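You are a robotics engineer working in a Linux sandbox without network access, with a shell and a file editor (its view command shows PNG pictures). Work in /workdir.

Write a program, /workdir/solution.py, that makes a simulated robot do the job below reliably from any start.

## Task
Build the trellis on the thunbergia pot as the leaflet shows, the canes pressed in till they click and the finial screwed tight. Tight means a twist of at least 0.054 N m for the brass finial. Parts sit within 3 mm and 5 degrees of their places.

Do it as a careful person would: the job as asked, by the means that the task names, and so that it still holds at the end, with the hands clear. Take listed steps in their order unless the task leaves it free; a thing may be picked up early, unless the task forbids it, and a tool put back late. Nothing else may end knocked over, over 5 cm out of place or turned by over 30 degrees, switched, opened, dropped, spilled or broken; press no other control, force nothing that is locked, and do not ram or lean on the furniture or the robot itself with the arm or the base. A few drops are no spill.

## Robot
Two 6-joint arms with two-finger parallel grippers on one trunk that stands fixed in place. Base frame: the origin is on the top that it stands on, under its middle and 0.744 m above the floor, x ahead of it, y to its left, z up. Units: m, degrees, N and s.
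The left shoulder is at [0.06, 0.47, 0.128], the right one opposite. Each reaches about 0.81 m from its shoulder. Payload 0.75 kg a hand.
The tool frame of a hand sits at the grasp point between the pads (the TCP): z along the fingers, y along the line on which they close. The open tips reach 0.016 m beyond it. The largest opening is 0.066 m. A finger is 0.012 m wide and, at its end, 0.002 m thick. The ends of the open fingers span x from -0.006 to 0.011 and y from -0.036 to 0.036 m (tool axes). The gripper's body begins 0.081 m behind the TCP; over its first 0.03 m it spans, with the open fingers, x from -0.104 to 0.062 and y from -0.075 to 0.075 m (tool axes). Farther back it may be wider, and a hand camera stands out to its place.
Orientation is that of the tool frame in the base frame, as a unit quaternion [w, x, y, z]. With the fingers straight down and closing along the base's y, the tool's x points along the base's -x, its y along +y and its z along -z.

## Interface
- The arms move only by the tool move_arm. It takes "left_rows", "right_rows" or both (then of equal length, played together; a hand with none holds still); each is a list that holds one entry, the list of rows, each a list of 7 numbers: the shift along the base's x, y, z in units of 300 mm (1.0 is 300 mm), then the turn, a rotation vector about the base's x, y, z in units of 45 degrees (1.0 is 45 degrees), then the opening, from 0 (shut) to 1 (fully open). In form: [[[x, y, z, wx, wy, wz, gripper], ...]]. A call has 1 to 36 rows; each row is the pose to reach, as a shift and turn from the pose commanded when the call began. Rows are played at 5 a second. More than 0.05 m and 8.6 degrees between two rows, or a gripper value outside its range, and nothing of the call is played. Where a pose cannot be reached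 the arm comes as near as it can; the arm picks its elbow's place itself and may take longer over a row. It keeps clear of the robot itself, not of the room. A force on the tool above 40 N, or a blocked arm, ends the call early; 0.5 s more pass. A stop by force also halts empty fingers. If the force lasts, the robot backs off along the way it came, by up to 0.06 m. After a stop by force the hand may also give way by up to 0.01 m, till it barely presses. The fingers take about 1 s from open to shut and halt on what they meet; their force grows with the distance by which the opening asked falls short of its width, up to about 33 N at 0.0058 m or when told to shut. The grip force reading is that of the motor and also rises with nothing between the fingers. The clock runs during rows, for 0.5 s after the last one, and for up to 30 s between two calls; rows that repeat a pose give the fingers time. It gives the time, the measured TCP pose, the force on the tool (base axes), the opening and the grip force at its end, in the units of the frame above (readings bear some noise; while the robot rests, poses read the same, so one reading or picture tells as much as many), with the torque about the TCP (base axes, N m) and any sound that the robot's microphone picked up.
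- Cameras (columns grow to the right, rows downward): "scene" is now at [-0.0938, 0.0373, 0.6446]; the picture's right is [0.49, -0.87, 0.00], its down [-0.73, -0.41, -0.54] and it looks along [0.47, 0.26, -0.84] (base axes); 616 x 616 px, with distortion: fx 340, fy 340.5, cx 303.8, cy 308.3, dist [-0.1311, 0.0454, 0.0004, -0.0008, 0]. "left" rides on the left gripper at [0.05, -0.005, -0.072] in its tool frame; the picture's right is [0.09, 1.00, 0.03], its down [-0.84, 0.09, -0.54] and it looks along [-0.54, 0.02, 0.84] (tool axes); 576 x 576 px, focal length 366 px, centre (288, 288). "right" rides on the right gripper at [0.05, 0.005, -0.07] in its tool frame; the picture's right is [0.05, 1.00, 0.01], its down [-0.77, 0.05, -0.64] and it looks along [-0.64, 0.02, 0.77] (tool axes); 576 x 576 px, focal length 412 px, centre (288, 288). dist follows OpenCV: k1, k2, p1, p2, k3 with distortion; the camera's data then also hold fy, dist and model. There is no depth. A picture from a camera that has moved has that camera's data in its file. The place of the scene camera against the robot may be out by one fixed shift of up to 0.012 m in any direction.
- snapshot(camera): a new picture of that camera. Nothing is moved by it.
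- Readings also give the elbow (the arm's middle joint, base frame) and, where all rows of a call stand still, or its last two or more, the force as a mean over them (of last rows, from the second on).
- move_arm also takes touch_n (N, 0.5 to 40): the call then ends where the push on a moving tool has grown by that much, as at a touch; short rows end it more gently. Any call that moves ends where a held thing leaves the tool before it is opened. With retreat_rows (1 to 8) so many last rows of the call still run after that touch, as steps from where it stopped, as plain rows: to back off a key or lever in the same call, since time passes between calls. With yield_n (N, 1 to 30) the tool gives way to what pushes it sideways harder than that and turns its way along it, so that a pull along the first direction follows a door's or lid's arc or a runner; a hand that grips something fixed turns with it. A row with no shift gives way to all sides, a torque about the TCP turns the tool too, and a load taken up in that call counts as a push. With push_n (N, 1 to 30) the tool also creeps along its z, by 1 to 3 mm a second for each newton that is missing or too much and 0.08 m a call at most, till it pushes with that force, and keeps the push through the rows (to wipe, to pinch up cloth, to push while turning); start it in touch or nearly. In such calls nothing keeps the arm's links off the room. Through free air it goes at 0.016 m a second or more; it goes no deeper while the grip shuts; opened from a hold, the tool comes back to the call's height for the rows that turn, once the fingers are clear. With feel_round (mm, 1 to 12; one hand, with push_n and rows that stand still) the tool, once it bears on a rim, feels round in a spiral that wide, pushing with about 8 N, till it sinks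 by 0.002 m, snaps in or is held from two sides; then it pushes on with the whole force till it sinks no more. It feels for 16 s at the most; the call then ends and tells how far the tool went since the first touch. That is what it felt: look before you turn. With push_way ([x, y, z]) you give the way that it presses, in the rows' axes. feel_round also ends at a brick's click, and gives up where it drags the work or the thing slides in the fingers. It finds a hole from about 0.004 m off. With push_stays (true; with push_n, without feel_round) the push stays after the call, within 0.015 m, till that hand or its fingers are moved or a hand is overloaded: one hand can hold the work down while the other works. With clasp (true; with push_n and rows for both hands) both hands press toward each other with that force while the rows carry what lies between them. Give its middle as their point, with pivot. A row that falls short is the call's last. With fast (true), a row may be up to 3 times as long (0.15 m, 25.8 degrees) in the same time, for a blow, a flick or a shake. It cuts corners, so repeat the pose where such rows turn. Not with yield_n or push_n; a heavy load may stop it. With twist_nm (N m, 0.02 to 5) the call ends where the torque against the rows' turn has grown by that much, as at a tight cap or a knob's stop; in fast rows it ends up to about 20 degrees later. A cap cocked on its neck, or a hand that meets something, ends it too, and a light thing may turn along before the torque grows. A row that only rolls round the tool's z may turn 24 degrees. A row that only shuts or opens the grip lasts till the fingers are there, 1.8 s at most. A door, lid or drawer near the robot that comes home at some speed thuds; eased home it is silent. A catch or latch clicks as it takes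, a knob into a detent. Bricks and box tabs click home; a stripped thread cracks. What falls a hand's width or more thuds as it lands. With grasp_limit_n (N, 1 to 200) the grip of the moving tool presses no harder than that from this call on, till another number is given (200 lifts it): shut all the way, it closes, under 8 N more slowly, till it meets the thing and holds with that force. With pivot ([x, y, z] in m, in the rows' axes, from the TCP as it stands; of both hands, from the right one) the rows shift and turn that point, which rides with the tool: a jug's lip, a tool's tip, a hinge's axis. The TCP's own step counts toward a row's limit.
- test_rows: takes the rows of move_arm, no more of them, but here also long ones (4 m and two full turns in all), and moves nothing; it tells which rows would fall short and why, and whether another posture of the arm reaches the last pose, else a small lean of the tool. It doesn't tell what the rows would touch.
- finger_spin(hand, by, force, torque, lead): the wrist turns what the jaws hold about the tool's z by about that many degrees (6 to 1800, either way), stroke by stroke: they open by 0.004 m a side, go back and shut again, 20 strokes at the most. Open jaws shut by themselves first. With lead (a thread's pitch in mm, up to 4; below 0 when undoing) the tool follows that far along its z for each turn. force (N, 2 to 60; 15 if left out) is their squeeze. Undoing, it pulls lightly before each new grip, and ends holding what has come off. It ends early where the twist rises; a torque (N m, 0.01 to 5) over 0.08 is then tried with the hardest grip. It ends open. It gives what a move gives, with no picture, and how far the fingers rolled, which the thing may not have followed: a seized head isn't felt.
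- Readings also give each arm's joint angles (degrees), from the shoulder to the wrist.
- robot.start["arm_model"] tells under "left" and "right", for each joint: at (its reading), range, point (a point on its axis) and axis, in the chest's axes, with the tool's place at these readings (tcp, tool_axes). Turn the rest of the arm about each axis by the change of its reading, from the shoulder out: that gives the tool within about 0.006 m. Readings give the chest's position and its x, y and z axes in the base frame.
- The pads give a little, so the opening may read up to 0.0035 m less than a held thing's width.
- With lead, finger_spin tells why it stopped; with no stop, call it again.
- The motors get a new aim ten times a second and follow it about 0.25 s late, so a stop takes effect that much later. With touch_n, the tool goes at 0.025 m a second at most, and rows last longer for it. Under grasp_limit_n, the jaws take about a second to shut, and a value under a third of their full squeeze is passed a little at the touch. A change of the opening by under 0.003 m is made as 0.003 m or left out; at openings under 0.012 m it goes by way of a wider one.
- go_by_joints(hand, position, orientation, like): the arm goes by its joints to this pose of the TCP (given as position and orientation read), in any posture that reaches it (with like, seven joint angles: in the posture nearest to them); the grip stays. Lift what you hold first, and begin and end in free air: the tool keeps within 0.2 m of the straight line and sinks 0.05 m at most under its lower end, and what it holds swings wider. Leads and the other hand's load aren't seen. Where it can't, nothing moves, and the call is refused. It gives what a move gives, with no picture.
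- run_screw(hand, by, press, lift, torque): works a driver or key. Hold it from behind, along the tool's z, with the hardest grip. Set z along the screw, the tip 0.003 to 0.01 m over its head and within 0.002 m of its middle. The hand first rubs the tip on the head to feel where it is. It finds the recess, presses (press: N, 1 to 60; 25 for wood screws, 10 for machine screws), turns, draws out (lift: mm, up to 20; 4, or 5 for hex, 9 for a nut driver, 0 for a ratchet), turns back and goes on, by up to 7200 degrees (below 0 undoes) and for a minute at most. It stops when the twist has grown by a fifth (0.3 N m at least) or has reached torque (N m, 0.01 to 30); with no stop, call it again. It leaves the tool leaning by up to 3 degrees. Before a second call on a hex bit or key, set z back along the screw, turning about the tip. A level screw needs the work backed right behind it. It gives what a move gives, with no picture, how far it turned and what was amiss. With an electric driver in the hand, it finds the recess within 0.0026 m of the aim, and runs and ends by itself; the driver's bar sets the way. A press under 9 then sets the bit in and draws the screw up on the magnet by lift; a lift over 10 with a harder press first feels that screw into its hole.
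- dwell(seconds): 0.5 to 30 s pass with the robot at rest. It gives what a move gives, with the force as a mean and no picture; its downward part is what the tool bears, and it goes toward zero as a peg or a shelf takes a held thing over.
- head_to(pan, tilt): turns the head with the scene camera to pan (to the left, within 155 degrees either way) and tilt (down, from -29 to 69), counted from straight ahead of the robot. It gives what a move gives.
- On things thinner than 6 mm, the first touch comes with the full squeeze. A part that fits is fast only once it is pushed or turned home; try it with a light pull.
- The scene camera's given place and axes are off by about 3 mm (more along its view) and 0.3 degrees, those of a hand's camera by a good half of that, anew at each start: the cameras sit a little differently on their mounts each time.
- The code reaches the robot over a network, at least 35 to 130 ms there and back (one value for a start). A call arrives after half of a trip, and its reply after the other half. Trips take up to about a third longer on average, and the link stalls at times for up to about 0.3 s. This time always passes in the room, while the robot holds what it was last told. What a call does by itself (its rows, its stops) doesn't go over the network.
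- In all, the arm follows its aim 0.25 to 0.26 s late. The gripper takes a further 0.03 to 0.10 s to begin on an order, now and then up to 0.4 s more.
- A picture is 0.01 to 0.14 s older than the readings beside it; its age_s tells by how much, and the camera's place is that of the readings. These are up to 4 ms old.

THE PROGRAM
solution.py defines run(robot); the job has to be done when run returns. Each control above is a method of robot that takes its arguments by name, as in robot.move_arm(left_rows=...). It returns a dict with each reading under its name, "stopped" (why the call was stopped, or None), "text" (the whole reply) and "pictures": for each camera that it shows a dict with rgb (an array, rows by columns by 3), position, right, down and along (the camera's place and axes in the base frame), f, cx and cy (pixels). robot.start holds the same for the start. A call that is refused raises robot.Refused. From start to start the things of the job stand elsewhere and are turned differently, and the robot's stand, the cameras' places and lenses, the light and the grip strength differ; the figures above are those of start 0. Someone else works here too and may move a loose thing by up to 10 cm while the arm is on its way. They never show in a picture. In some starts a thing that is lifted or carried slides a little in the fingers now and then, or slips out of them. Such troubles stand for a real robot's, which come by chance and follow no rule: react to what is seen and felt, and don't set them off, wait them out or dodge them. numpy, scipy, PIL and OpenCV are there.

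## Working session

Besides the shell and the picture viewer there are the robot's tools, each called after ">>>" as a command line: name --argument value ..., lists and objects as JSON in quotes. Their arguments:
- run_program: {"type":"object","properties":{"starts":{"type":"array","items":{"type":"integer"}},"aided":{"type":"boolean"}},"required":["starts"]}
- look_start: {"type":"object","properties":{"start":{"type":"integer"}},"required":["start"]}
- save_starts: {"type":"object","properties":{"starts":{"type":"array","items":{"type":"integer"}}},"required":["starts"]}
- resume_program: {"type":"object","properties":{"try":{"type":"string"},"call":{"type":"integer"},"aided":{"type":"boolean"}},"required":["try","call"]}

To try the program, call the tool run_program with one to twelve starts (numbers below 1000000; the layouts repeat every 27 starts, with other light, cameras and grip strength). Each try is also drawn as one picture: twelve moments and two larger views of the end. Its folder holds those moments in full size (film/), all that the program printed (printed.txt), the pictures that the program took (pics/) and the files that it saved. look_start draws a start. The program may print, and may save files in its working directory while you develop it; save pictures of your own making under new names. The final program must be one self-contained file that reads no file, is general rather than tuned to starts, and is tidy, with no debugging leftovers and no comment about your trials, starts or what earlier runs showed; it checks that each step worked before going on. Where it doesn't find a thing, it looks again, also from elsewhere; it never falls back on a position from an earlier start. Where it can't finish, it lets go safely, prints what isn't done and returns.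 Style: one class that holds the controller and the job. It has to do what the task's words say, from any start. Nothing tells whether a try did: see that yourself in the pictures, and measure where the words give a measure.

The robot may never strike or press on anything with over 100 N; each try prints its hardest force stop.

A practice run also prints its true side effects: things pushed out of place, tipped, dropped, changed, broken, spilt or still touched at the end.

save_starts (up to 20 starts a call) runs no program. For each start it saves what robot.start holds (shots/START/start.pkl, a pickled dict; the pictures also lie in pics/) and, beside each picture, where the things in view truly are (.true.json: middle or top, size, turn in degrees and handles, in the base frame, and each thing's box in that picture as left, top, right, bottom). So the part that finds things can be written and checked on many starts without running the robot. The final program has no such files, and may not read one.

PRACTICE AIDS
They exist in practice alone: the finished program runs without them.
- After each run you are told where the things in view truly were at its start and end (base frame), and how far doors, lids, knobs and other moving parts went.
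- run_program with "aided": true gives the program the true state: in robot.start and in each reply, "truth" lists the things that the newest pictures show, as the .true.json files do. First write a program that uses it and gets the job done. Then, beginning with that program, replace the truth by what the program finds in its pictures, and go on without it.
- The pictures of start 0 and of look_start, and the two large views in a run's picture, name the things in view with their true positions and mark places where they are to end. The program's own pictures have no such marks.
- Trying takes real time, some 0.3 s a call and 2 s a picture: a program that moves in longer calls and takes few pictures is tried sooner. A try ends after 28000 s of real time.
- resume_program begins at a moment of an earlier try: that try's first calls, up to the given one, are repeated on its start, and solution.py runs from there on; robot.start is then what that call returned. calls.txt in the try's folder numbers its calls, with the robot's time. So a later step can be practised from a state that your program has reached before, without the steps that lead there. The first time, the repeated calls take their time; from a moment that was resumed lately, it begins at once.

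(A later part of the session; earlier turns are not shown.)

```bash
cd /workdir/dev; ls -la . src; cat build.sh; cat src/1_head.py src/2_arm.py
```

```text
.:
total 20128
drwxr-xr-x 4 agent agent    4096 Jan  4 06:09 .
drwxr-xr-x 7 agent agent    4096 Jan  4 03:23 ..
-rw-r--r-- 1 agent agent 2751402 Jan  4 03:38 a.png
-rw-r--r-- 1 agent agent 2737913 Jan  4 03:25 b.png
-rw-r--r-- 1 agent agent    2738 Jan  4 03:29 base0.py
-rwxr-xr-x 1 agent agent     255 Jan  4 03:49 build.sh
-rw-r--r-- 1 agent agent 1125951 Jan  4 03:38 crown.png
-rw-r--r-- 1 agent agent     667 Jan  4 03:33 dump.py
-rw-r--r-- 1 agent agent    4151 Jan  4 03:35 ef.py
-rw-r--r-- 1 agent agent    3663 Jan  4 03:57 exp1.py
-rw-r--r-- 1 agent agent     881 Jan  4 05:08 exp10.py
-rw-r--r-- 1 agent agent     994 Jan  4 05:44 exp11.py
-rw-r--r-- 1 agent agent     594 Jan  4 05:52 exp12.py
-rw-r--r-- 1 agent agent    1512 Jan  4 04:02 exp2.py
-rw-r--r-- 1 agent agent    1336 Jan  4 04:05 exp3.py
-rw-r--r-- 1 agent agent     442 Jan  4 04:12 exp4.py
-rw-r--r-- 1 agent agent    1157 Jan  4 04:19 exp5.py
-rw-r--r-- 1 agent agent     548 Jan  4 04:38 exp6.py
-rw-r--r-- 1 agent agent    4143 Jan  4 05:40 exp7.py
-rw-r--r-- 1 agent agent     521 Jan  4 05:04 exp8.py
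-rw-r--r-- 1 agent agent    1524 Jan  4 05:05 exp9.py
-rw-r--r-- 1 agent agent  546953 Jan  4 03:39 finial.png
-rw-r--r-- 1 agent agent    1283 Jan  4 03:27 geo.py
-rw-r--r-- 1 agent agent 1068277 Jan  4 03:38 hoop.png
-rw-r--r-- 1 agent agent     893 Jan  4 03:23 layouts.py
-rw-r--r-- 1 agent agent   50597 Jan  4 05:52 lib.py
-rw-r--r-- 1 agent agent   28342 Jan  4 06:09 lib4.py
-rw-r--r-- 1 agent agent 1360220 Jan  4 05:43 m0.png
-rw-r--r-- 1 agent agent 5248909 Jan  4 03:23 m1.png
-rw-r--r-- 1 agent agent 5198321 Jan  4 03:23 m2.png
-rw-r--r-- 1 agent agent     549 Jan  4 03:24 mont.py
-rw-r--r-- 1 agent agent    2138 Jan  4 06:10 o0.txt
-rw-r--r-- 1 agent agent    1961 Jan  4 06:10 o1.txt
-rw-r--r-- 1 agent agent  137603 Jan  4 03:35 poses23.pkl
-rw-r--r-- 1 agent agent    1531 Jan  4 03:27 reach.py
-rw-r--r-- 1 agent agent    1592 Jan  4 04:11 replay.py
-rw-r--r-- 1 agent agent   97138 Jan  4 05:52 res_tail.py
-rw-r--r-- 1 agent agent     431 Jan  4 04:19 resume.py
drwxr-xr-x 2 agent agent    4096 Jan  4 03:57 src
drwxr-xr-x 2 agent agent    4096 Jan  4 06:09 src_ctx2
-rw-r--r-- 1 agent agent     635 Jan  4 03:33 t1.py
-rw-r--r-- 1 agent agent     693 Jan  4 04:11 t10.py
-rw-r--r-- 1 agent agent    1524 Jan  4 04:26 t11.py
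-rw-r--r-- 1 agent agent    1801 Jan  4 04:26 t12.py
-rw-r--r-- 1 agent agent     319 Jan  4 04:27 t13.py
-rw-r--r-- 1 agent agent    1720 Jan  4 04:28 t14.py
-rw-r--r-- 1 agent agent     479 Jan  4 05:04 t15.py
-rw-r--r-- 1 agent agent     988 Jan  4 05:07 t16.py
-rw-r--r-- 1 agent agent     885 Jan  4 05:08 t17.py
-rw-r--r-- 1 agent agent     959 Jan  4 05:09 t18.py
-rw-r--r-- 1 agent agent    1699 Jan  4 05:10 t19.py
-rw-r--r-- 1 agent agent    2063 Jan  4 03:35 t2.py
-rw-r--r-- 1 agent agent    1028 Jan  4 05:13 t20.py
-rw-r--r-- 1 agent agent    1394 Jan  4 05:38 t21.py
-rw-r--r-- 1 agent agent    1041 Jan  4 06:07 t22.py
-rw-r--r-- 1 agent agent    1090 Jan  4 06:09 t23.py
-rw-r--r-- 1 agent agent    4534 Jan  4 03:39 t3.py
-rw-r--r-- 1 agent agent    1159 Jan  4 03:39 t4.py
-rw-r--r-- 1 agent agent     635 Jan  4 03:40 t5.py
-rw-r--r-- 1 agent agent    1945 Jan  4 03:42 t6.py
-rw-r--r-- 1 agent agent    1588 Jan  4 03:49 t7.py
-rw-r--r-- 1 agent agent     816 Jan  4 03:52 t8.py
-rw-r--r-- 1 agent agent      88 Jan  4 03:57 t9.py
-rw-r--r-- 1 agent agent    6105 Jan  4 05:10 tail_dbg.py
-rw-r--r-- 1 agent agent     637 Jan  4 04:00 vm.py

src:
total 76
drwxr-xr-x 2 agent agent  4096 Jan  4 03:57 .
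drwxr-xr-x 4 agent agent  4096 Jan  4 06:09 ..
-rw-r--r-- 1 agent agent  2029 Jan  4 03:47 1_head.py
-rw-r--r-- 1 agent agent  5496 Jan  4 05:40 2_arm.py
-rw-r--r-- 1 agent agent  8901 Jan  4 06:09 3_parts.py
-rw-r--r-- 1 agent agent 11916 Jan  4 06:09 4_vision.py
-rw-r--r-- 1 agent agent 17533 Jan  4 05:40 6_control.py
-rw-r--r-- 1 agent agent  9263 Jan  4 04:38 7_job.py
#!/bin/bash
# usage: build.sh [tail files...]  -> /workdir/solution.py ; always also writes dev/lib.py (no tail)
cd /workdir/dev
cat src/[0-9]_*.py > lib.py
cat lib.py "$@" > ../solution.py
python3 -c "import ast;ast.parse(open('../solution.py').read())"
"""Builds the pot trellis: four canes, the hoop, four more canes, the crown, the finial.

The scene camera finds the parts roughly. The hand cameras then fit the parts' outlines, which
gives their exact places and also calibrates the arms. Lengths are in metres and angles in degrees,
but for joints and rotation vectors (radians). Poses are 4 x 4 matrices in the base frame.
"""
from types import SimpleNamespace

import cv2
import numpy as np
from scipy.ndimage import map_coordinates
from scipy.optimize import linear_sum_assignment
from scipy.spatial.transform import Rotation

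HANDS = ("left", "right")
UP = np.array([0.0, 0.0, 1.0])


# ---------------------------------------------------------------- poses

def shift(*xyz):
    pose = np.eye(4)
    pose[:3, 3] = np.hstack(xyz)
    return pose


def turn(axis, degrees):
    pose = np.eye(4)
    pose[:3, :3] = Rotation.from_euler(axis, degrees, degrees=True).as_matrix()
    return pose


def from_vector(vector):
    """The pose of a shift and a rotation vector."""
    pose = shift(vector[:3])
    pose[:3, :3] = cv2.Rodrigues(np.array(vector[3:6], float))[0]
    return pose


def to_vector(pose):
    return np.r_[pose[:3, 3], Rotation.from_matrix(pose[:3, :3]).as_rotvec()]


def inverse(pose):
    return np.linalg.inv(pose)


def apply(pose, points):
    return np.asarray(points) @ pose[:3, :3].T + pose[:3, 3]


def heading(vector):
    return np.degrees(np.arctan2(vector[1], vector[0]))


def lean(pose):
    """The angle between a pose's z and the vertical."""
    return np.degrees(np.arccos(np.clip(pose[2, 2], -1, 1)))


def apart(a, b):
    """The level distance between two poses."""
    return np.linalg.norm(a[:2, 3] - b[:2, 3])


def jacobian(function, size):
    value = function(np.zeros(size))
    return value, np.stack([(function(1e-6 * e) - value) / 1e-6 for e in np.eye(size)], axis=-1)


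def from_above(tilt):
    """A tool that points down, its fingers tilted toward x and its camera on the other side."""
    return turn("y", 180 - tilt)


# ---------------------------------------------------------------- the arms

SIDE = {"left": -1, "right": 1}
SHOULDER = {"left": np.array([0.06, 0.47, 0.128]), "right": np.array([0.06, -0.47, 0.128])}
UPPER_ARM, FOREARM, HAND_LENGTH = np.array([0.06, 0.0, 0.3]), 0.3, 0.2
JOINT_LOW = np.radians([-170, -98, 24, -115, 14, -166])
JOINT_HIGH = np.radians([170, 67, 173, 115, 123, 166])
FULL_OPENING, FINGER_REACH, PAD_MIDDLE = 0.066, 0.016, 0.0025
CAMERA_IN_TOOL = np.array([0.05, 0.0, -0.072])
LIMB_RADII = [0.04] * 3 + [0.05] * 3 + [0.042] * 5


def rotations(axis, angles):
    matrices, a, b = np.zeros((len(angles), 3, 3)), (axis + 1) % 3, (axis + 2) % 3
    matrices[:, axis, axis] = 1
    matrices[:, a, a] = matrices[:, b, b] = np.cos(angles)
    matrices[:, b, a], matrices[:, a, b] = np.sin(angles), -np.sin(angles)
    return matrices


def forward(hand, joints):
    """Tool poses, and points along upper arm and forearm, for rows of six joint angles."""
    q, side = np.atleast_2d(joints), SIDE[hand]
    upper = rotations(2, side * q[:, 0]) @ rotations(1, q[:, 1])
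    lower = upper @ rotations(1, q[:, 2])
    limbs = ([SHOULDER[hand] + length * upper[:, :, 2] for length in np.linspace(0.15, UPPER_ARM[2], 4)]
             + [SHOULDER[hand] + upper @ UPPER_ARM + length * lower[:, :, 2] for length in np.linspace(0, FOREARM, 7)])
    axes = lower @ rotations(2, side * q[:, 3]) @ rotations(1, q[:, 4]) @ rotations(2, side * q[:, 5])
    tools = np.tile(np.eye(4), (len(q), 1, 1))
    tools[:, :3, :3], tools[:, :3, 3] = axes, limbs[-1] + HAND_LENGTH * axes[:, :, 2]
    return tools, np.stack(limbs, axis=1)


def backward(hand, tools):
    """Rows of joint angles for tool poses; out of reach, the elbow lies beyond its limit."""
    tools, side = np.reshape(tools, (-1, 4, 4)), SIDE[hand]
    wrist = tools[:, :3, 3] - HAND_LENGTH * tools[:, :3, 2] - SHOULDER[hand]
    span, upper = np.linalg.norm(wrist, axis=1), np.linalg.norm(UPPER_ARM)
    crook = np.arctan2(UPPER_ARM[0], UPPER_ARM[2])
    bend = np.arccos(np.clip((span**2 - upper**2 - FOREARM**2) / (2 * upper * FOREARM), -1, 1))
    swing = np.arctan2(wrist[:, 1], wrist[:, 0])
    pitch = (np.arctan2(np.hypot(wrist[:, 0], wrist[:, 1]), wrist[:, 2])
             - np.arctan2(FOREARM * np.sin(bend), upper + FOREARM * np.cos(bend)))
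    rest = np.swapaxes(rotations(2, swing) @ rotations(1, pitch + bend), 1, 2) @ tools[:, :3, :3]
    return np.stack([side * swing, pitch - crook, bend + crook, side * np.arctan2(rest[:, 1, 2], rest[:, 0, 2]),
                     np.arccos(np.clip(rest[:, 2, 2], -1, 1)),
                     side * np.arctan2(rest[:, 2, 1], -rest[:, 2, 0])], axis=1)


def margins(joints):
    """The degrees that each row of joint angles has left to the nearest limit."""
    return np.degrees(np.minimum(joints - JOINT_LOW, JOINT_HIGH - joints).min(axis=-1))


def joint_errors(joints, errors):
    """True less read joint angles, given six offsets and three sags under gravity."""
    q = np.atleast_2d(joints)
    hand = HAND_LENGTH / 2 * (np.sin(q[:, 1] + q[:, 2]) * np.cos(q[:, 4])
                              + np.cos(q[:, 1] + q[:, 2]) * np.cos(q[:, 3]) * np.sin(q[:, 4]))
    forearm = hand + FOREARM * np.sin(q[:, 1] + q[:, 2])
    arm = forearm + UPPER_ARM[2] * np.sin(q[:, 1]) + UPPER_ARM[0] * np.cos(q[:, 1])
    change = np.tile(errors[:6], (len(q), 1))
    change[:, [1, 2, 4]] += errors[6:9] * np.c_[arm, forearm, hand]
    return change


def between(hand, start, end, step=0.03, angle=7.0):
    """Rows of joint angles from just after start to end, in steps that the tool can take."""
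    tools = forward(hand, np.linspace(start, end, 9))[0]
    shifts = np.linalg.norm(np.diff(tools[:, :3, 3], axis=0), axis=1)
    turns = Rotation.from_matrix(tools[1:, :3, :3] @ np.swapaxes(tools[:-1, :3, :3], 1, 2)).magnitude()
    count = int(8 * max(shifts.max() / step, np.degrees(turns.max()) / angle)) + 1
    return np.linspace(start, end, count + 1)[1:]


def finger_hulls(opening):
    """The corners of both fingers in the tool frame."""
    sections = ((FINGER_REACH + 0.001, (-0.0065, 0.0075), (0, 0.003)), (-0.045, (-0.009, 0.028), (0.003, 0.04)))
    return [np.array([[x, side * (opening / 2 + y), z] for z, xs, ys in sections for x in xs for y in ys])
            for side in (-1, 1)]


def hand_balls(opening):
    """Balls (x, y, z, radius) in the tool frame that cover fingers, rail, camera, housing and wrist."""
    fingers = [[x, side * (opening / 2 + y), z, radius] for side in (-1, 1) for x, y, z, radius in
               ((0.001, 0.001, 0.011, 0.005), (0.002, 0.003, -0.002, 0.009), (0.003, 0.007, -0.02, 0.014),
                (-0.006, 0.013, -0.04, 0.013), (0.013, 0.013, -0.04, 0.013),
                (-0.012, 0.02, -0.062, 0.015), (0.019, 0.02, -0.062, 0.015))]
    rail = [[x, y, -0.094, 0.019] for x in (-0.014, 0.014) for y in np.linspace(-0.062, 0.062, 6)]
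    return np.array(fingers + rail + [[*CAMERA_IN_TOOL, 0.015], [-0.085, 0, -0.118, 0.034], [-0.05, 0, -0.135, 0.028],
                                      [0, 0, -0.14, 0.042]])


def gaps(points, radii, posts):
    """The least gap between balls (last but one axis) and upright posts (x, y, radius, top)."""
    beside = np.linalg.norm(points[..., None, :2] - posts[:, :2], axis=-1) - posts[:, 2]
    above = points[..., None, 2] - posts[:, 3]
    distance = np.hypot(beside.clip(0), above.clip(0)) + np.maximum(beside, above).clip(max=0)
    return (distance.min(axis=-1) - radii).min(axis=-1)
```

```bash
cd /workdir/dev; cat src/3_parts.py src/4_vision.py
```

```text
# ---------------------------------------------------------------- the parts
# Each part's frame lies in the middle of its foot, z up, with sockets on its x and y axes.
# The whole kit comes a few percent larger or smaller; that scale is measured at run time.

CLAY, GREEN, IRON, BRASS, PALE, BRIGHT, ROBOT = range(7)
SOCKET_CIRCLE, SOCKET_TOP, RIM_RADIUS, RIM_TOP, SOIL_TOP = 0.0676, 0.087, 0.0882, 0.0855, 0.075
PLANT_RADIUS, PLANT_TOP = 0.047, 0.186
CANE_LENGTH, CANE_RADIUS, SPIGOT = 0.087, 0.0059, 0.0145
BLOCK_SIZE = np.array([0.1, 0.22, 0.021])
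HOOP_HEIGHT, BOSS_RADIUS, CUP_DEPTH = 0.0313, 0.0106, 0.0125
HUB_RADIUS, HUB_TOP, STUD_TOP = 0.0117, 0.0543, 0.0645
FINIAL_RADIUS, FINIAL_LENGTH, THREAD, PITCH, TIGHT = 0.012, 0.0395, 0.0058, 0.001, 0.054
HOOP_SEAT = SOCKET_TOP - SPIGOT + CANE_LENGTH - CUP_DEPTH
CROWN_SEAT = HOOP_SEAT + HOOP_HEIGHT - SPIGOT + CANE_LENGTH - CUP_DEPTH
QUARTERS = np.array([[1.0, 0.0], [0.0, 1.0], [-1.0, 0.0], [0.0, -1.0]])
SOCKETS = SOCKET_CIRCLE * QUARTERS
BLOCK_HOLES = np.array([[x, y, 0.006] for x in (-0.03, 0.03) for y in (-0.09, -0.03, 0.03, 0.09)])


def around(count):
    angles = 2 * np.pi * np.arange(count) / count
    return np.stack([np.cos(angles), np.sin(angles), np.zeros(count)], axis=1)


def cone(a, b, radius_a, radius_b, colour):
    """A convex solid between two circles, as (corners, colour)."""
    a, b = np.array(a, float), np.array(b, float)
    across = np.linalg.svd([b - a])[2][1:]
    spokes = 1.005 * around(24)[:, :2] @ across
    return np.vstack([a + radius_a * spokes, b + radius_b * spokes]), colour


def lathe(profile, colour, at=(0, 0)):
    return [cone((*at, z0), (*at, z1), r0, r1, colour) for (z0, r0), (z1, r1) in zip(profile, profile[1:])]


def wire(points, radius):
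    return [cone(a, b, radius, radius, IRON) for a, b in zip(points, points[1:])]


def ring(height):
    points = SOCKET_CIRCLE * 1.002 * around(32) + height * UP
    return wire(np.vstack([points, points[:1]]), 0.0035)


def placed(solids, pose):
    return [(apply(pose, corners), colour) for corners, colour in solids]


def rim(at, height, radius, colour, count):
    """Rows (point, tangent, outward, colour) along a level edge; below 0 the radius is a hole's."""
    spokes = around(count)
    return np.c_[np.r_[at, height] + abs(radius) * spokes, np.cross(UP, spokes), np.sign(radius) * spokes,
                 np.full(count, colour)]


def balls(points, radius):
    return [(*point, radius) for point in points]


def marks_around(bulk, rest):
    """Pairs of points, one in a part that rests so and one in the air level beside it."""
    centres, radii = apply(rest, bulk[:, :3]), bulk[:, 3]
    inside = np.repeat(centres, 8, axis=0)
    outside = inside + ((radii + 0.007)[:, None, None] * around(8)).reshape(-1, 3)
    free = (np.linalg.norm(outside[:, None, :2] - centres[:, :2], axis=2) > radii + 0.005).all(axis=1)
    return np.stack([inside, outside], axis=1)[free]


def marks_along(corners, gap):
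    """Pairs of points, just inside and just outside a rectangle's edges."""
    marks = []
    for a, b, c in zip(corners, np.roll(corners, -1, axis=0), np.roll(corners, -2, axis=0)):
        inward = gap * (c - b) / np.linalg.norm(c - b)
        marks += [(point + inward, point - inward) for point in np.linspace(a, b, 10)[1:-1]]
    return np.array(marks)


def grip(hold, tilt, facing=0, depth=0.0, cost=0.0):
    """A way to hold a part: the point between the pads, and the tool's pose from there."""
    return SimpleNamespace(hold=np.array(hold), tilt=tilt, cost=cost + abs(tilt) / 20,
                           tool=turn("z", facing) @ from_above(tilt) @ shift(-PAD_MIDDLE, 0, -depth))


def lying(radius, length):
    """The pose of a round part that lies along x, its middle over the origin."""
    return shift(-length / 2, 0, radius) @ turn("y", 90)


def model(colour, solids, bulk, rims=(), rest=np.eye(4), marks=None, sizes=(1,), **more):
    """A part: its looks (solids, rims), balls that fill its bulk, how it rests and the marks it is found by."""
    bulk = np.array(bulk)
    return SimpleNamespace(colour=colour, solids=solids, bulk=bulk, rims=np.vstack([np.zeros((0, 10)), *rims]),
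                           rest=rest, marks=marks_around(bulk, rest) if marks is None else marks, sizes=sizes, **more)


POT = model(
    CLAY, [], [(0, 0, SOCKET_TOP - RIM_RADIUS, RIM_RADIUS), (0, 0, PLANT_TOP - PLANT_RADIUS, PLANT_RADIUS)],
    [rim((0, 0), RIM_TOP, RIM_RADIUS, CLAY, 100), rim((0, 0), RIM_TOP, -0.0822, BRIGHT, 100)]
    + [rim(at, SOCKET_TOP, radius, BRIGHT, count) for at in SOCKETS for radius, count in ((0.0105, 24), (-0.00415, 14))],
    marks=np.array([(0.0855 * way, 0.074 * way) for way in around(32) if abs(way).max() < 0.95]
                   + [(at + 0.0075 * way, at + 0.02 * way) for at in SOCKET_CIRCLE * around(4) for way in around(8)
                      if way @ at < 0.01]) + RIM_TOP * UP,
    sizes=(0.96, 1, 1.04), headings=range(0, 90, 6))
POT_BODY = lathe([(0, 0.066), (RIM_TOP, RIM_RADIUS)], CLAY)
PLANT = lathe([(0.09, 0.03), (0.125, PLANT_RADIUS), (PLANT_TOP - 0.008, 0.036)], GREEN)
CANE = model(
    GREEN, lathe([(0.0151, CANE_RADIUS), (CANE_LENGTH - 0.0038, CANE_RADIUS), (CANE_LENGTH, 0.003)], GREEN)
    + [solid for z in (0.033, 0.058) for solid in lathe([(z - 0.0012, 0.0065), (z + 0.0012, 0.0065)], GREEN)],
    balls(np.outer(np.linspace(CANE_RADIUS, CANE_LENGTH - CANE_RADIUS, 6), UP), CANE_RADIUS),
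    rest=lying(0.0065, CANE_LENGTH), headings=range(0, 360, 10), width=0.011, spins=range(0, 360, 15),
    grips=[grip(0.07 * UP, tilt, depth=0.002) for tilt in (0, 10, 20, 30, 40)]
    + [grip(0.066 * UP, side * tilt, depth=0.0125, cost=2) for side in (1, -1) for tilt in (45, 60, 75, 90)])
BARE_CANE = model(GREEN, CANE.solids + lathe([(0, 0.0025), (0.0008, 0.0041), (0.0151, 0.0041)], PALE), CANE.bulk)
HOOP = model(
    IRON, ring(0.0197) + [solid for at in SOCKETS for solid in
                          lathe([(0, BOSS_RADIUS), (HOOP_HEIGHT, BOSS_RADIUS)], IRON, at)
                          + lathe([(0.0116, 0.0113), (0.0136, 0.0113)], IRON, at)],
    balls([(*at, z) for at in SOCKETS for z in (BOSS_RADIUS, HOOP_HEIGHT - BOSS_RADIUS)], BOSS_RADIUS)
    + balls(SOCKET_CIRCLE * around(24) + 0.0197 * UP, 0.0045),
    [rim(at, HOOP_HEIGHT - 0.0012, -0.0038, BRIGHT, 14) for at in SOCKETS],
    headings=range(0, 90, 9), width=2 * BOSS_RADIUS, spins=range(0, 360, 90),
    grips=[grip((SOCKET_CIRCLE, 0, 0.024), tilt, facing) for tilt in (0, 15, 30) for facing in (90, -90)])
CROWN_ARM = ((SOCKET_CIRCLE, 0.022), (0.0611, 0.0355), (0.045, 0.043), (0.025, 0.0461), (0.008, 0.046))
CROWN = model(
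    IRON, ring(0.0143) + lathe([(0.0381, HUB_RADIUS), (HUB_TOP, HUB_RADIUS)], IRON)
    + [solid for way in QUARTERS for solid in wire([(*(radius * way), z) for radius, z in CROWN_ARM], 0.0027)
       + lathe([(0, BOSS_RADIUS), (0.0198, BOSS_RADIUS), (0.0243, 0.0059)], IRON, SOCKET_CIRCLE * way)],
    balls([(*at, BOSS_RADIUS) for at in SOCKETS], BOSS_RADIUS) + balls(SOCKET_CIRCLE * around(24) + 0.0143 * UP, 0.0045)
    + balls([(*(radius * way), z) for way in QUARTERS for radius, z in CROWN_ARM[1:4]], 0.004)
    + [(0, 0, HUB_TOP - HUB_RADIUS, HUB_RADIUS), (0, 0, STUD_TOP - 0.003, 0.003)],
    headings=range(0, 90, 9), width=2 * HUB_RADIUS, spins=range(0, 360, 90),
    grips=[grip(0.047 * UP, tilt, 45, 0.007) for tilt in (0, 10, 20, 30)])
FINIAL = model(
    BRASS, lathe([(0, FINIAL_RADIUS), (0.0112, FINIAL_RADIUS)], BRASS)
    + lathe([(0.0112, 0.006), (0.0145, 0.0079), (0.0204, 0.0115), (0.0278, 0.0097), (FINIAL_LENGTH, 0.0018)], BRASS),
    balls(np.outer([0.011, 0.024], UP), 0.011) + [(0, 0, FINIAL_LENGTH - 0.005, 0.005)],
    rest=lying(FINIAL_RADIUS, FINIAL_LENGTH), headings=range(0, 360, 15), width=2 * FINIAL_RADIUS,
    spins=range(0, 360, 15),
    grips=[grip(0.013 * UP, tilt, depth=0.009) for tilt in (0, 48, -42, 60, -60, 75, -75, 90, -90, 105, -105)])
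SCREWING_GRIPS = [grip(0.012 * UP, tilt, depth=0.008, cost=tilt / 4) for tilt in range(0, 26, 2)]
BLOCK_FACE = np.array([[-0.5, -0.5, 1], [0.5, -0.5, 1], [0.5, 0.5, 1], [-0.5, 0.5, 1]]) * BLOCK_SIZE
BLOCK = model(
    BRASS, [(np.vstack([BLOCK_FACE, BLOCK_FACE * [1, 1, 0]]), BRASS)],
    balls([(x, y, BLOCK_SIZE[2] - 0.029) for x in (-0.025, 0.025) for y in np.linspace(-0.086, 0.086, 6)], 0.029),
    marks=marks_along(BLOCK_FACE, 0.008), headings=range(0, 180, 4))
CARD = np.array([[0, -0.215, 0], [0, 0.215, 0], [0.155, 0.215, 0.27], [0.155, -0.215, 0.27]])
LEAFLET = model(
    BRIGHT, [(CARD, BRIGHT)],
    balls([(0.03 + 0.57 * z, y, z) for z in (0, 0.06, 0.13, 0.2, 0.26) for y in np.linspace(-0.2, 0.2, 9)], 0.035),
    marks=marks_along(CARD, 0.011), sizes=(0.92, 0.97, 1.02, 1.07), headings=range(-70, 70, 4))
KIT = {"pot": POT, "block": BLOCK, "leaflet": LEAFLET, "crown": CROWN, "hoop": HOOP, "finial": FINIAL}
CANES = [f"cane {number}" for number in range(8)]


# ---------------------------------------------------------------- pictures

def make_view(picture):
    """A picture as a camera model and one image per colour that is bright where that colour is."""
    rgb = cv2.GaussianBlur(picture["rgb"].astype(np.float32), (0, 0), 0.8)
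    light = rgb.mean(axis=2)
    grey = rgb[(np.ptp(rgb, axis=2) < 0.3 * light) & (light > np.percentile(light, 55)) & (rgb.max(axis=2) < 250)]
    if len(grey) > 5000:
        white = np.median(grey, axis=0)
        rgb = rgb * (white.mean() / white)
    red, green, blue = np.moveaxis(rgb, 2, 0)
    light = rgb.mean(axis=2)
    colours = np.stack([red - (green + blue) / 2, green - red, -light - 1.5 * np.ptp(rgb, axis=2),
                        (red + green) / 2 - blue, blue, 2 * light])
    u, _, vt = np.linalg.svd(np.array([picture["right"], picture["down"], picture["along"]]).T)
    pose = shift(picture["position"])
    pose[:3, :3] = u @ vt
    return SimpleNamespace(rgb=rgb, colours=colours, pose=pose,
                           focal=np.array([picture["f"], picture.get("fy", picture["f"])]),
                           centre=np.array([picture["cx"], picture["cy"]]),
                           distortion=np.array(picture.get("dist", np.zeros(5)), float))


def project(view, points):
    """Pixels of points that are given in the camera's frame."""
    xy = (points[..., :2] / points[..., 2:].clip(0.005)).clip(-3, 3)
    if view.distortion.any():
        k1, k2, p1, p2, k3 = view.distortion[:5]
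        x, y = xy[..., 0], xy[..., 1]
        r2 = x * x + y * y
        radial = 1 + r2.clip(max=2) * (k1 + r2.clip(max=2) * (k2 + r2.clip(max=2) * k3))
        xy = np.stack([x * radial + 2 * p1 * x * y + p2 * (r2 + 2 * x * x),
                       y * radial + 2 * p2 * x * y + p1 * (r2 + 2 * y * y)], axis=-1)
    return xy * view.focal + view.centre


def in_picture(view, pixels, border=3):
    return ((pixels >= border) & (pixels < np.array(view.rgb.shape[1::-1]) - border)).all(axis=-1)


def outline(view, part, pose, screens, border=3):
    """The edges that a part shows among other solids (camera frame): points, normals and colours."""
    solids = placed(part.solids, pose) + screens
    depths = np.array([np.linalg.norm(corners.mean(axis=0)) for corners, _ in solids] + [np.inf])
    kinds = np.array([colour for _, colour in solids] + [-1])
    height, width = view.rgb.shape[:2]
    front = np.full((2 * height, 2 * width), len(solids), np.uint8)
    gap, rows = (2.0 if view.distortion.any() else 4.0), [np.zeros((0, 7))]
    for index in np.argsort(-depths[:-1]):
        corners, colour = solids[index]
        if corners[:, 2].max() < 0.02:
            continue
        pixels = project(view, corners)
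        hull = cv2.convexHull(pixels.astype(np.float32), returnPoints=False).ravel()
        cv2.fillConvexPoly(front, np.int32(32 * pixels[hull]), int(index), shift=4)
        if index < len(part.solids):
            ahead = np.roll(hull, -1)
            sides = pixels[ahead] - pixels[hull]
            lengths = np.linalg.norm(sides, axis=1) + 1e-9
            ends = np.cumsum(lengths)
            marks = np.arange(gap / 2, ends[-1], gap)
            side = np.searchsorted(ends, marks)
            left = ((ends[side] - marks) / lengths[side])[:, None]
            rows.append(np.c_[corners[hull[side]] * left + corners[ahead[side]] * (1 - left),
                              sides[side, ::-1] * [1, -1] / lengths[side, None],
                              np.full(len(side), colour), np.ones(len(side))])
    if len(part.rims):
        pixels, along, outward = (project(view, apply(pose, part.rims[:, :3] + step))
                                  for step in (0, 1e-4 * part.rims[:, 3:6], 1e-4 * part.rims[:, 6:9]))
        normals = (along - pixels)[:, ::-1] * [1, -1]
        normals *= (np.sign((normals * (outward - pixels)).sum(axis=1))
                    / (np.linalg.norm(normals, axis=1) + 1e-12))[:, None]
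        # Where the wall under an edge shows, only the light tells the two apart.
        points = apply(pose, part.rims[:, :3])
        walled = ((part.rims[:, 6:9] @ pose[:3, :3].T) * points).sum(axis=1) < 0
        rows.append(np.c_[points, normals, np.where(walled, BRIGHT, part.rims[:, 9]), np.zeros(len(points))])
    rows = np.vstack(rows)
    points, normals, colours, silhouette = rows[:, :3], rows[:, 3:5], rows[:, 5].astype(int), rows[:, 6] > 0
    pixels = project(view, points)
    seen = in_picture(view, pixels, border) & (points[:, 2] > 0.02)
    for step in (0.3 * gap, 0.75 * gap):
        x, y = np.rint(2 * (pixels + step * normals)).astype(int).T
        other = front[y.clip(0, 2 * height - 1), x.clip(0, 2 * width - 1)]
        seen &= depths[other] > np.linalg.norm(points, axis=1) - 0.018
        seen &= ~silhouette | ((kinds[other] != colours) & (kinds[other] != ROBOT))
    return apply(inverse(pose), points[seen]), normals[seen], colours[seen]


def find_edges(view, pixels, normals, colours, reach):
    """Where each colour falls off along its normal, within reach pixels, and whether it does at all."""
    steps = np.arange(-reach - 1, reach + 1.01, 0.5)
    line = pixels[:, None] + steps[:, None] * normals[:, None]
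    values = map_coordinates(view.colours, [np.repeat(colours[:, None], len(steps), 1), line[..., 1], line[..., 0]],
                             order=1, mode="nearest")
    fall = values[:, :-2] - values[:, 2:]
    before, here, after, steps = fall[:, :-2], fall[:, 1:-1], fall[:, 2:], steps[2:-2]
    merit = np.sqrt(here.clip(0)) * np.exp(-0.5 * (steps / reach)**2) * (here >= before) * (here > after) * (here > 3)
    best = np.arange(len(pixels)), merit.argmax(axis=1)
    offsets = steps[best[1]] + 0.25 * (before - after)[best] / (before - 2 * here + after)[best].clip(max=-1e-6)
    return pixels + offsets.clip(-reach, reach)[:, None] * normals, merit[best] > 0


def slide_outline(view, pixels, normals, colours, reach):
    """The pixels after the shift and zoom, within reach, that lays them best on the picture's edges."""
    slopes = np.zeros((*view.colours.shape, 2), np.float32)
    for colour in np.unique(colours):
        smooth = cv2.GaussianBlur(view.colours[colour], (0, 0), 1.5)
        slopes[colour] = np.dstack([cv2.Sobel(smooth, -1, 1, 0), cv2.Sobel(smooth, -1, 0, 1)]) / 8
    slopes[:, [0, -1]] = slopes[:, :, [0, -1]] = 0
    steps = np.arange(-int(reach), reach + 1, 2).astype(int)
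    shifts = np.stack(np.meshgrid(steps, steps), axis=-1).reshape(-1, 1, 2)
    some, middle, best = slice(None, None, 1 + len(pixels) // 250), pixels.mean(axis=0), (-np.inf, pixels)
    for zoom in (1.0, 0.97, 1.03, 0.94, 1.06)[:5 if reach > 40 else 3]:
        zoomed = middle + zoom * (pixels - middle)
        x, y = np.moveaxis((np.rint(zoomed[some]).astype(int) + shifts).clip(0, slopes.shape[1] - 1), 2, 0)
        merit = np.tanh(-(slopes[colours[some], y, x] * normals[some]).sum(axis=2) / 4).sum(axis=1)
        if merit.max() > best[0]:
            best = merit.max(), zoomed + shifts[merit.argmax()]
    return best[1]


def fit(view, part, guess, doubt, screens=()):
    """Fits a part's outline near a guessed pose in the camera's frame, whose covariance is doubt.

    Gives the pose, the share of the outline that was found and the fit's normal equations.
    """
    prior = np.diag(np.full(7, 1 / 0.4**2))
    prior[:6, :6] = inverse(doubt)
    state, screens = np.zeros(7), list(screens)
    result = SimpleNamespace(pose=guess, share=0.0, count=0)

    def pixels_at(points, change):
        return project(view, apply(guess @ from_vector(state[:6] + change), points))

    slope = jacobian(lambda change: pixels_at(part.bulk[:, :3], change), 6)[1]
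    reach = min(110, 3 * np.sqrt(np.median(np.einsum("pai,ij,paj->pa", slope, doubt, slope).max(axis=1))))
    reaches = (4, 3, 2, 2) if view.distortion.any() else (9, 6, 4, 2.5, 2)
    if reach > reaches[0]:
        points, normals, colours = outline(view, part, guess, screens, -reach / 2)
        if len(points) < 10:
            return result
        goal = slide_outline(view, pixels_at(points, 0), normals, colours, reach)
        for _ in range(3):
            miss, slope = jacobian(lambda change: (pixels_at(points, change) - goal).ravel(), 6)
            weighted = slope.T * 5 / len(points)
            state[:6] -= np.linalg.solve(weighted @ slope + prior[:6, :6], weighted @ miss + prior[:6, :6] @ state[:6])
    for reach in reaches:
        points, normals, colours = outline(view, part, guess @ from_vector(state), screens)
        if len(points) < 10:
            return result
        goal, found = find_edges(view, pixels_at(points, 0), normals, colours, reach)
        for _ in range(2):
            # The seventh unknown is by how many pixels blur and shadow swell the outline.
            miss, slope = jacobian(lambda change: ((pixels_at(points, change[:6]) - goal) * normals).sum(axis=1)
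                                   + state[6] + change[6], 7)
            weighted = slope.T * found / (1 + (2.5 * miss / reach)**2)**2 * min(2.5, 150 / len(points))
            state -= np.linalg.solve(weighted @ slope + prior, weighted @ miss + prior @ state)
    pose = guess @ from_vector(state)
    miss, slope = jacobian(lambda change: ((project(view, apply(pose @ from_vector(change), points)) - goal)
                                           * normals).sum(axis=1) + state[6] + change[6], 7)
    good = found & (abs(miss) < np.maximum(1.0, 0.0004 * view.focal[0] / apply(pose, points)[:, 2]))
    weighted = slope.T * found / (1 + (miss / 0.8)**2)**2 * min(2.5, 150 / len(points))
    hessian, gradient = weighted @ slope, weighted @ miss
    swell = hessian[:6, 6] / (hessian[6, 6] + prior[6, 6])
    return SimpleNamespace(pose=pose, share=good.mean(), count=good.sum(), pixels=pixels_at(points, 0), good=good,
                           surprise=state[:6] @ prior[:6, :6] @ state[:6],
                           hessian=hessian[:6, :6] - np.outer(swell, hessian[6, :6]),
                           gradient=gradient[:6] - swell * (gradient[6] + prior[6, 6] * state[6]))


def scan(view, camera, part, floor, screens):
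    """The likeliest poses of a part on a floor (a pose that also scales it), as (merit, pose).

    The picture, less the screens, is laid on level planes, where the part's marks are tried at each place.
    """
    cell, image = 0.003, view.colours[part.colour].copy()
    for corners, _ in screens:
        if corners[:, 2].min() > 0.02:
            cv2.fillConvexPoly(image, cv2.convexHull(np.int32(project(view, corners))), np.nan)
    grid = np.moveaxis(np.mgrid[-0.3:1.05:cell, -0.6:0.75:cell, :1], 0, -1)[:, :, 0]
    ground, planes = apply(inverse(camera), grid), {}

    def sample(point):
        height = round(point[2] / cell)
        if height not in planes:
            points = ground + height * cell * camera[2, :3]
            pixels = np.where(points[..., 2:] > 0.02, project(view, points), -9).astype(np.float32)
            planes[height] = cv2.remap(image, pixels, None, cv2.INTER_LINEAR, borderValue=np.nan)
        return np.roll(planes[height], -np.rint(point[:2] / cell).astype(int), axis=(0, 1))

    tries = [(angle, size) for angle in part.headings for size in part.sizes]
    best, which = np.zeros(grid.shape[:2], np.float32), np.zeros(grid.shape[:2], int)
    for index, (angle, size) in enumerate(tries):
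        merit = sum(cv2.patchNaNs((sample(inside) - sample(outside)).clip(-25, 25), 0)
                    for inside, outside in apply(floor @ turn("z", angle), size * part.marks)) / (25 * len(part.marks))
        best, which = np.maximum(best, merit), np.where(merit > best, index, which)
    peaks = np.argwhere((best == cv2.dilate(best, np.ones((15, 15)))) & (best > 0.25))
    return [(best[x, y], shift(grid[x, y] + floor[:3, 3]) @ turn("z", tries[which[x, y]][0]))
            for x, y in sorted(peaks, key=lambda peak: -best[tuple(peak)])[:6]]
```

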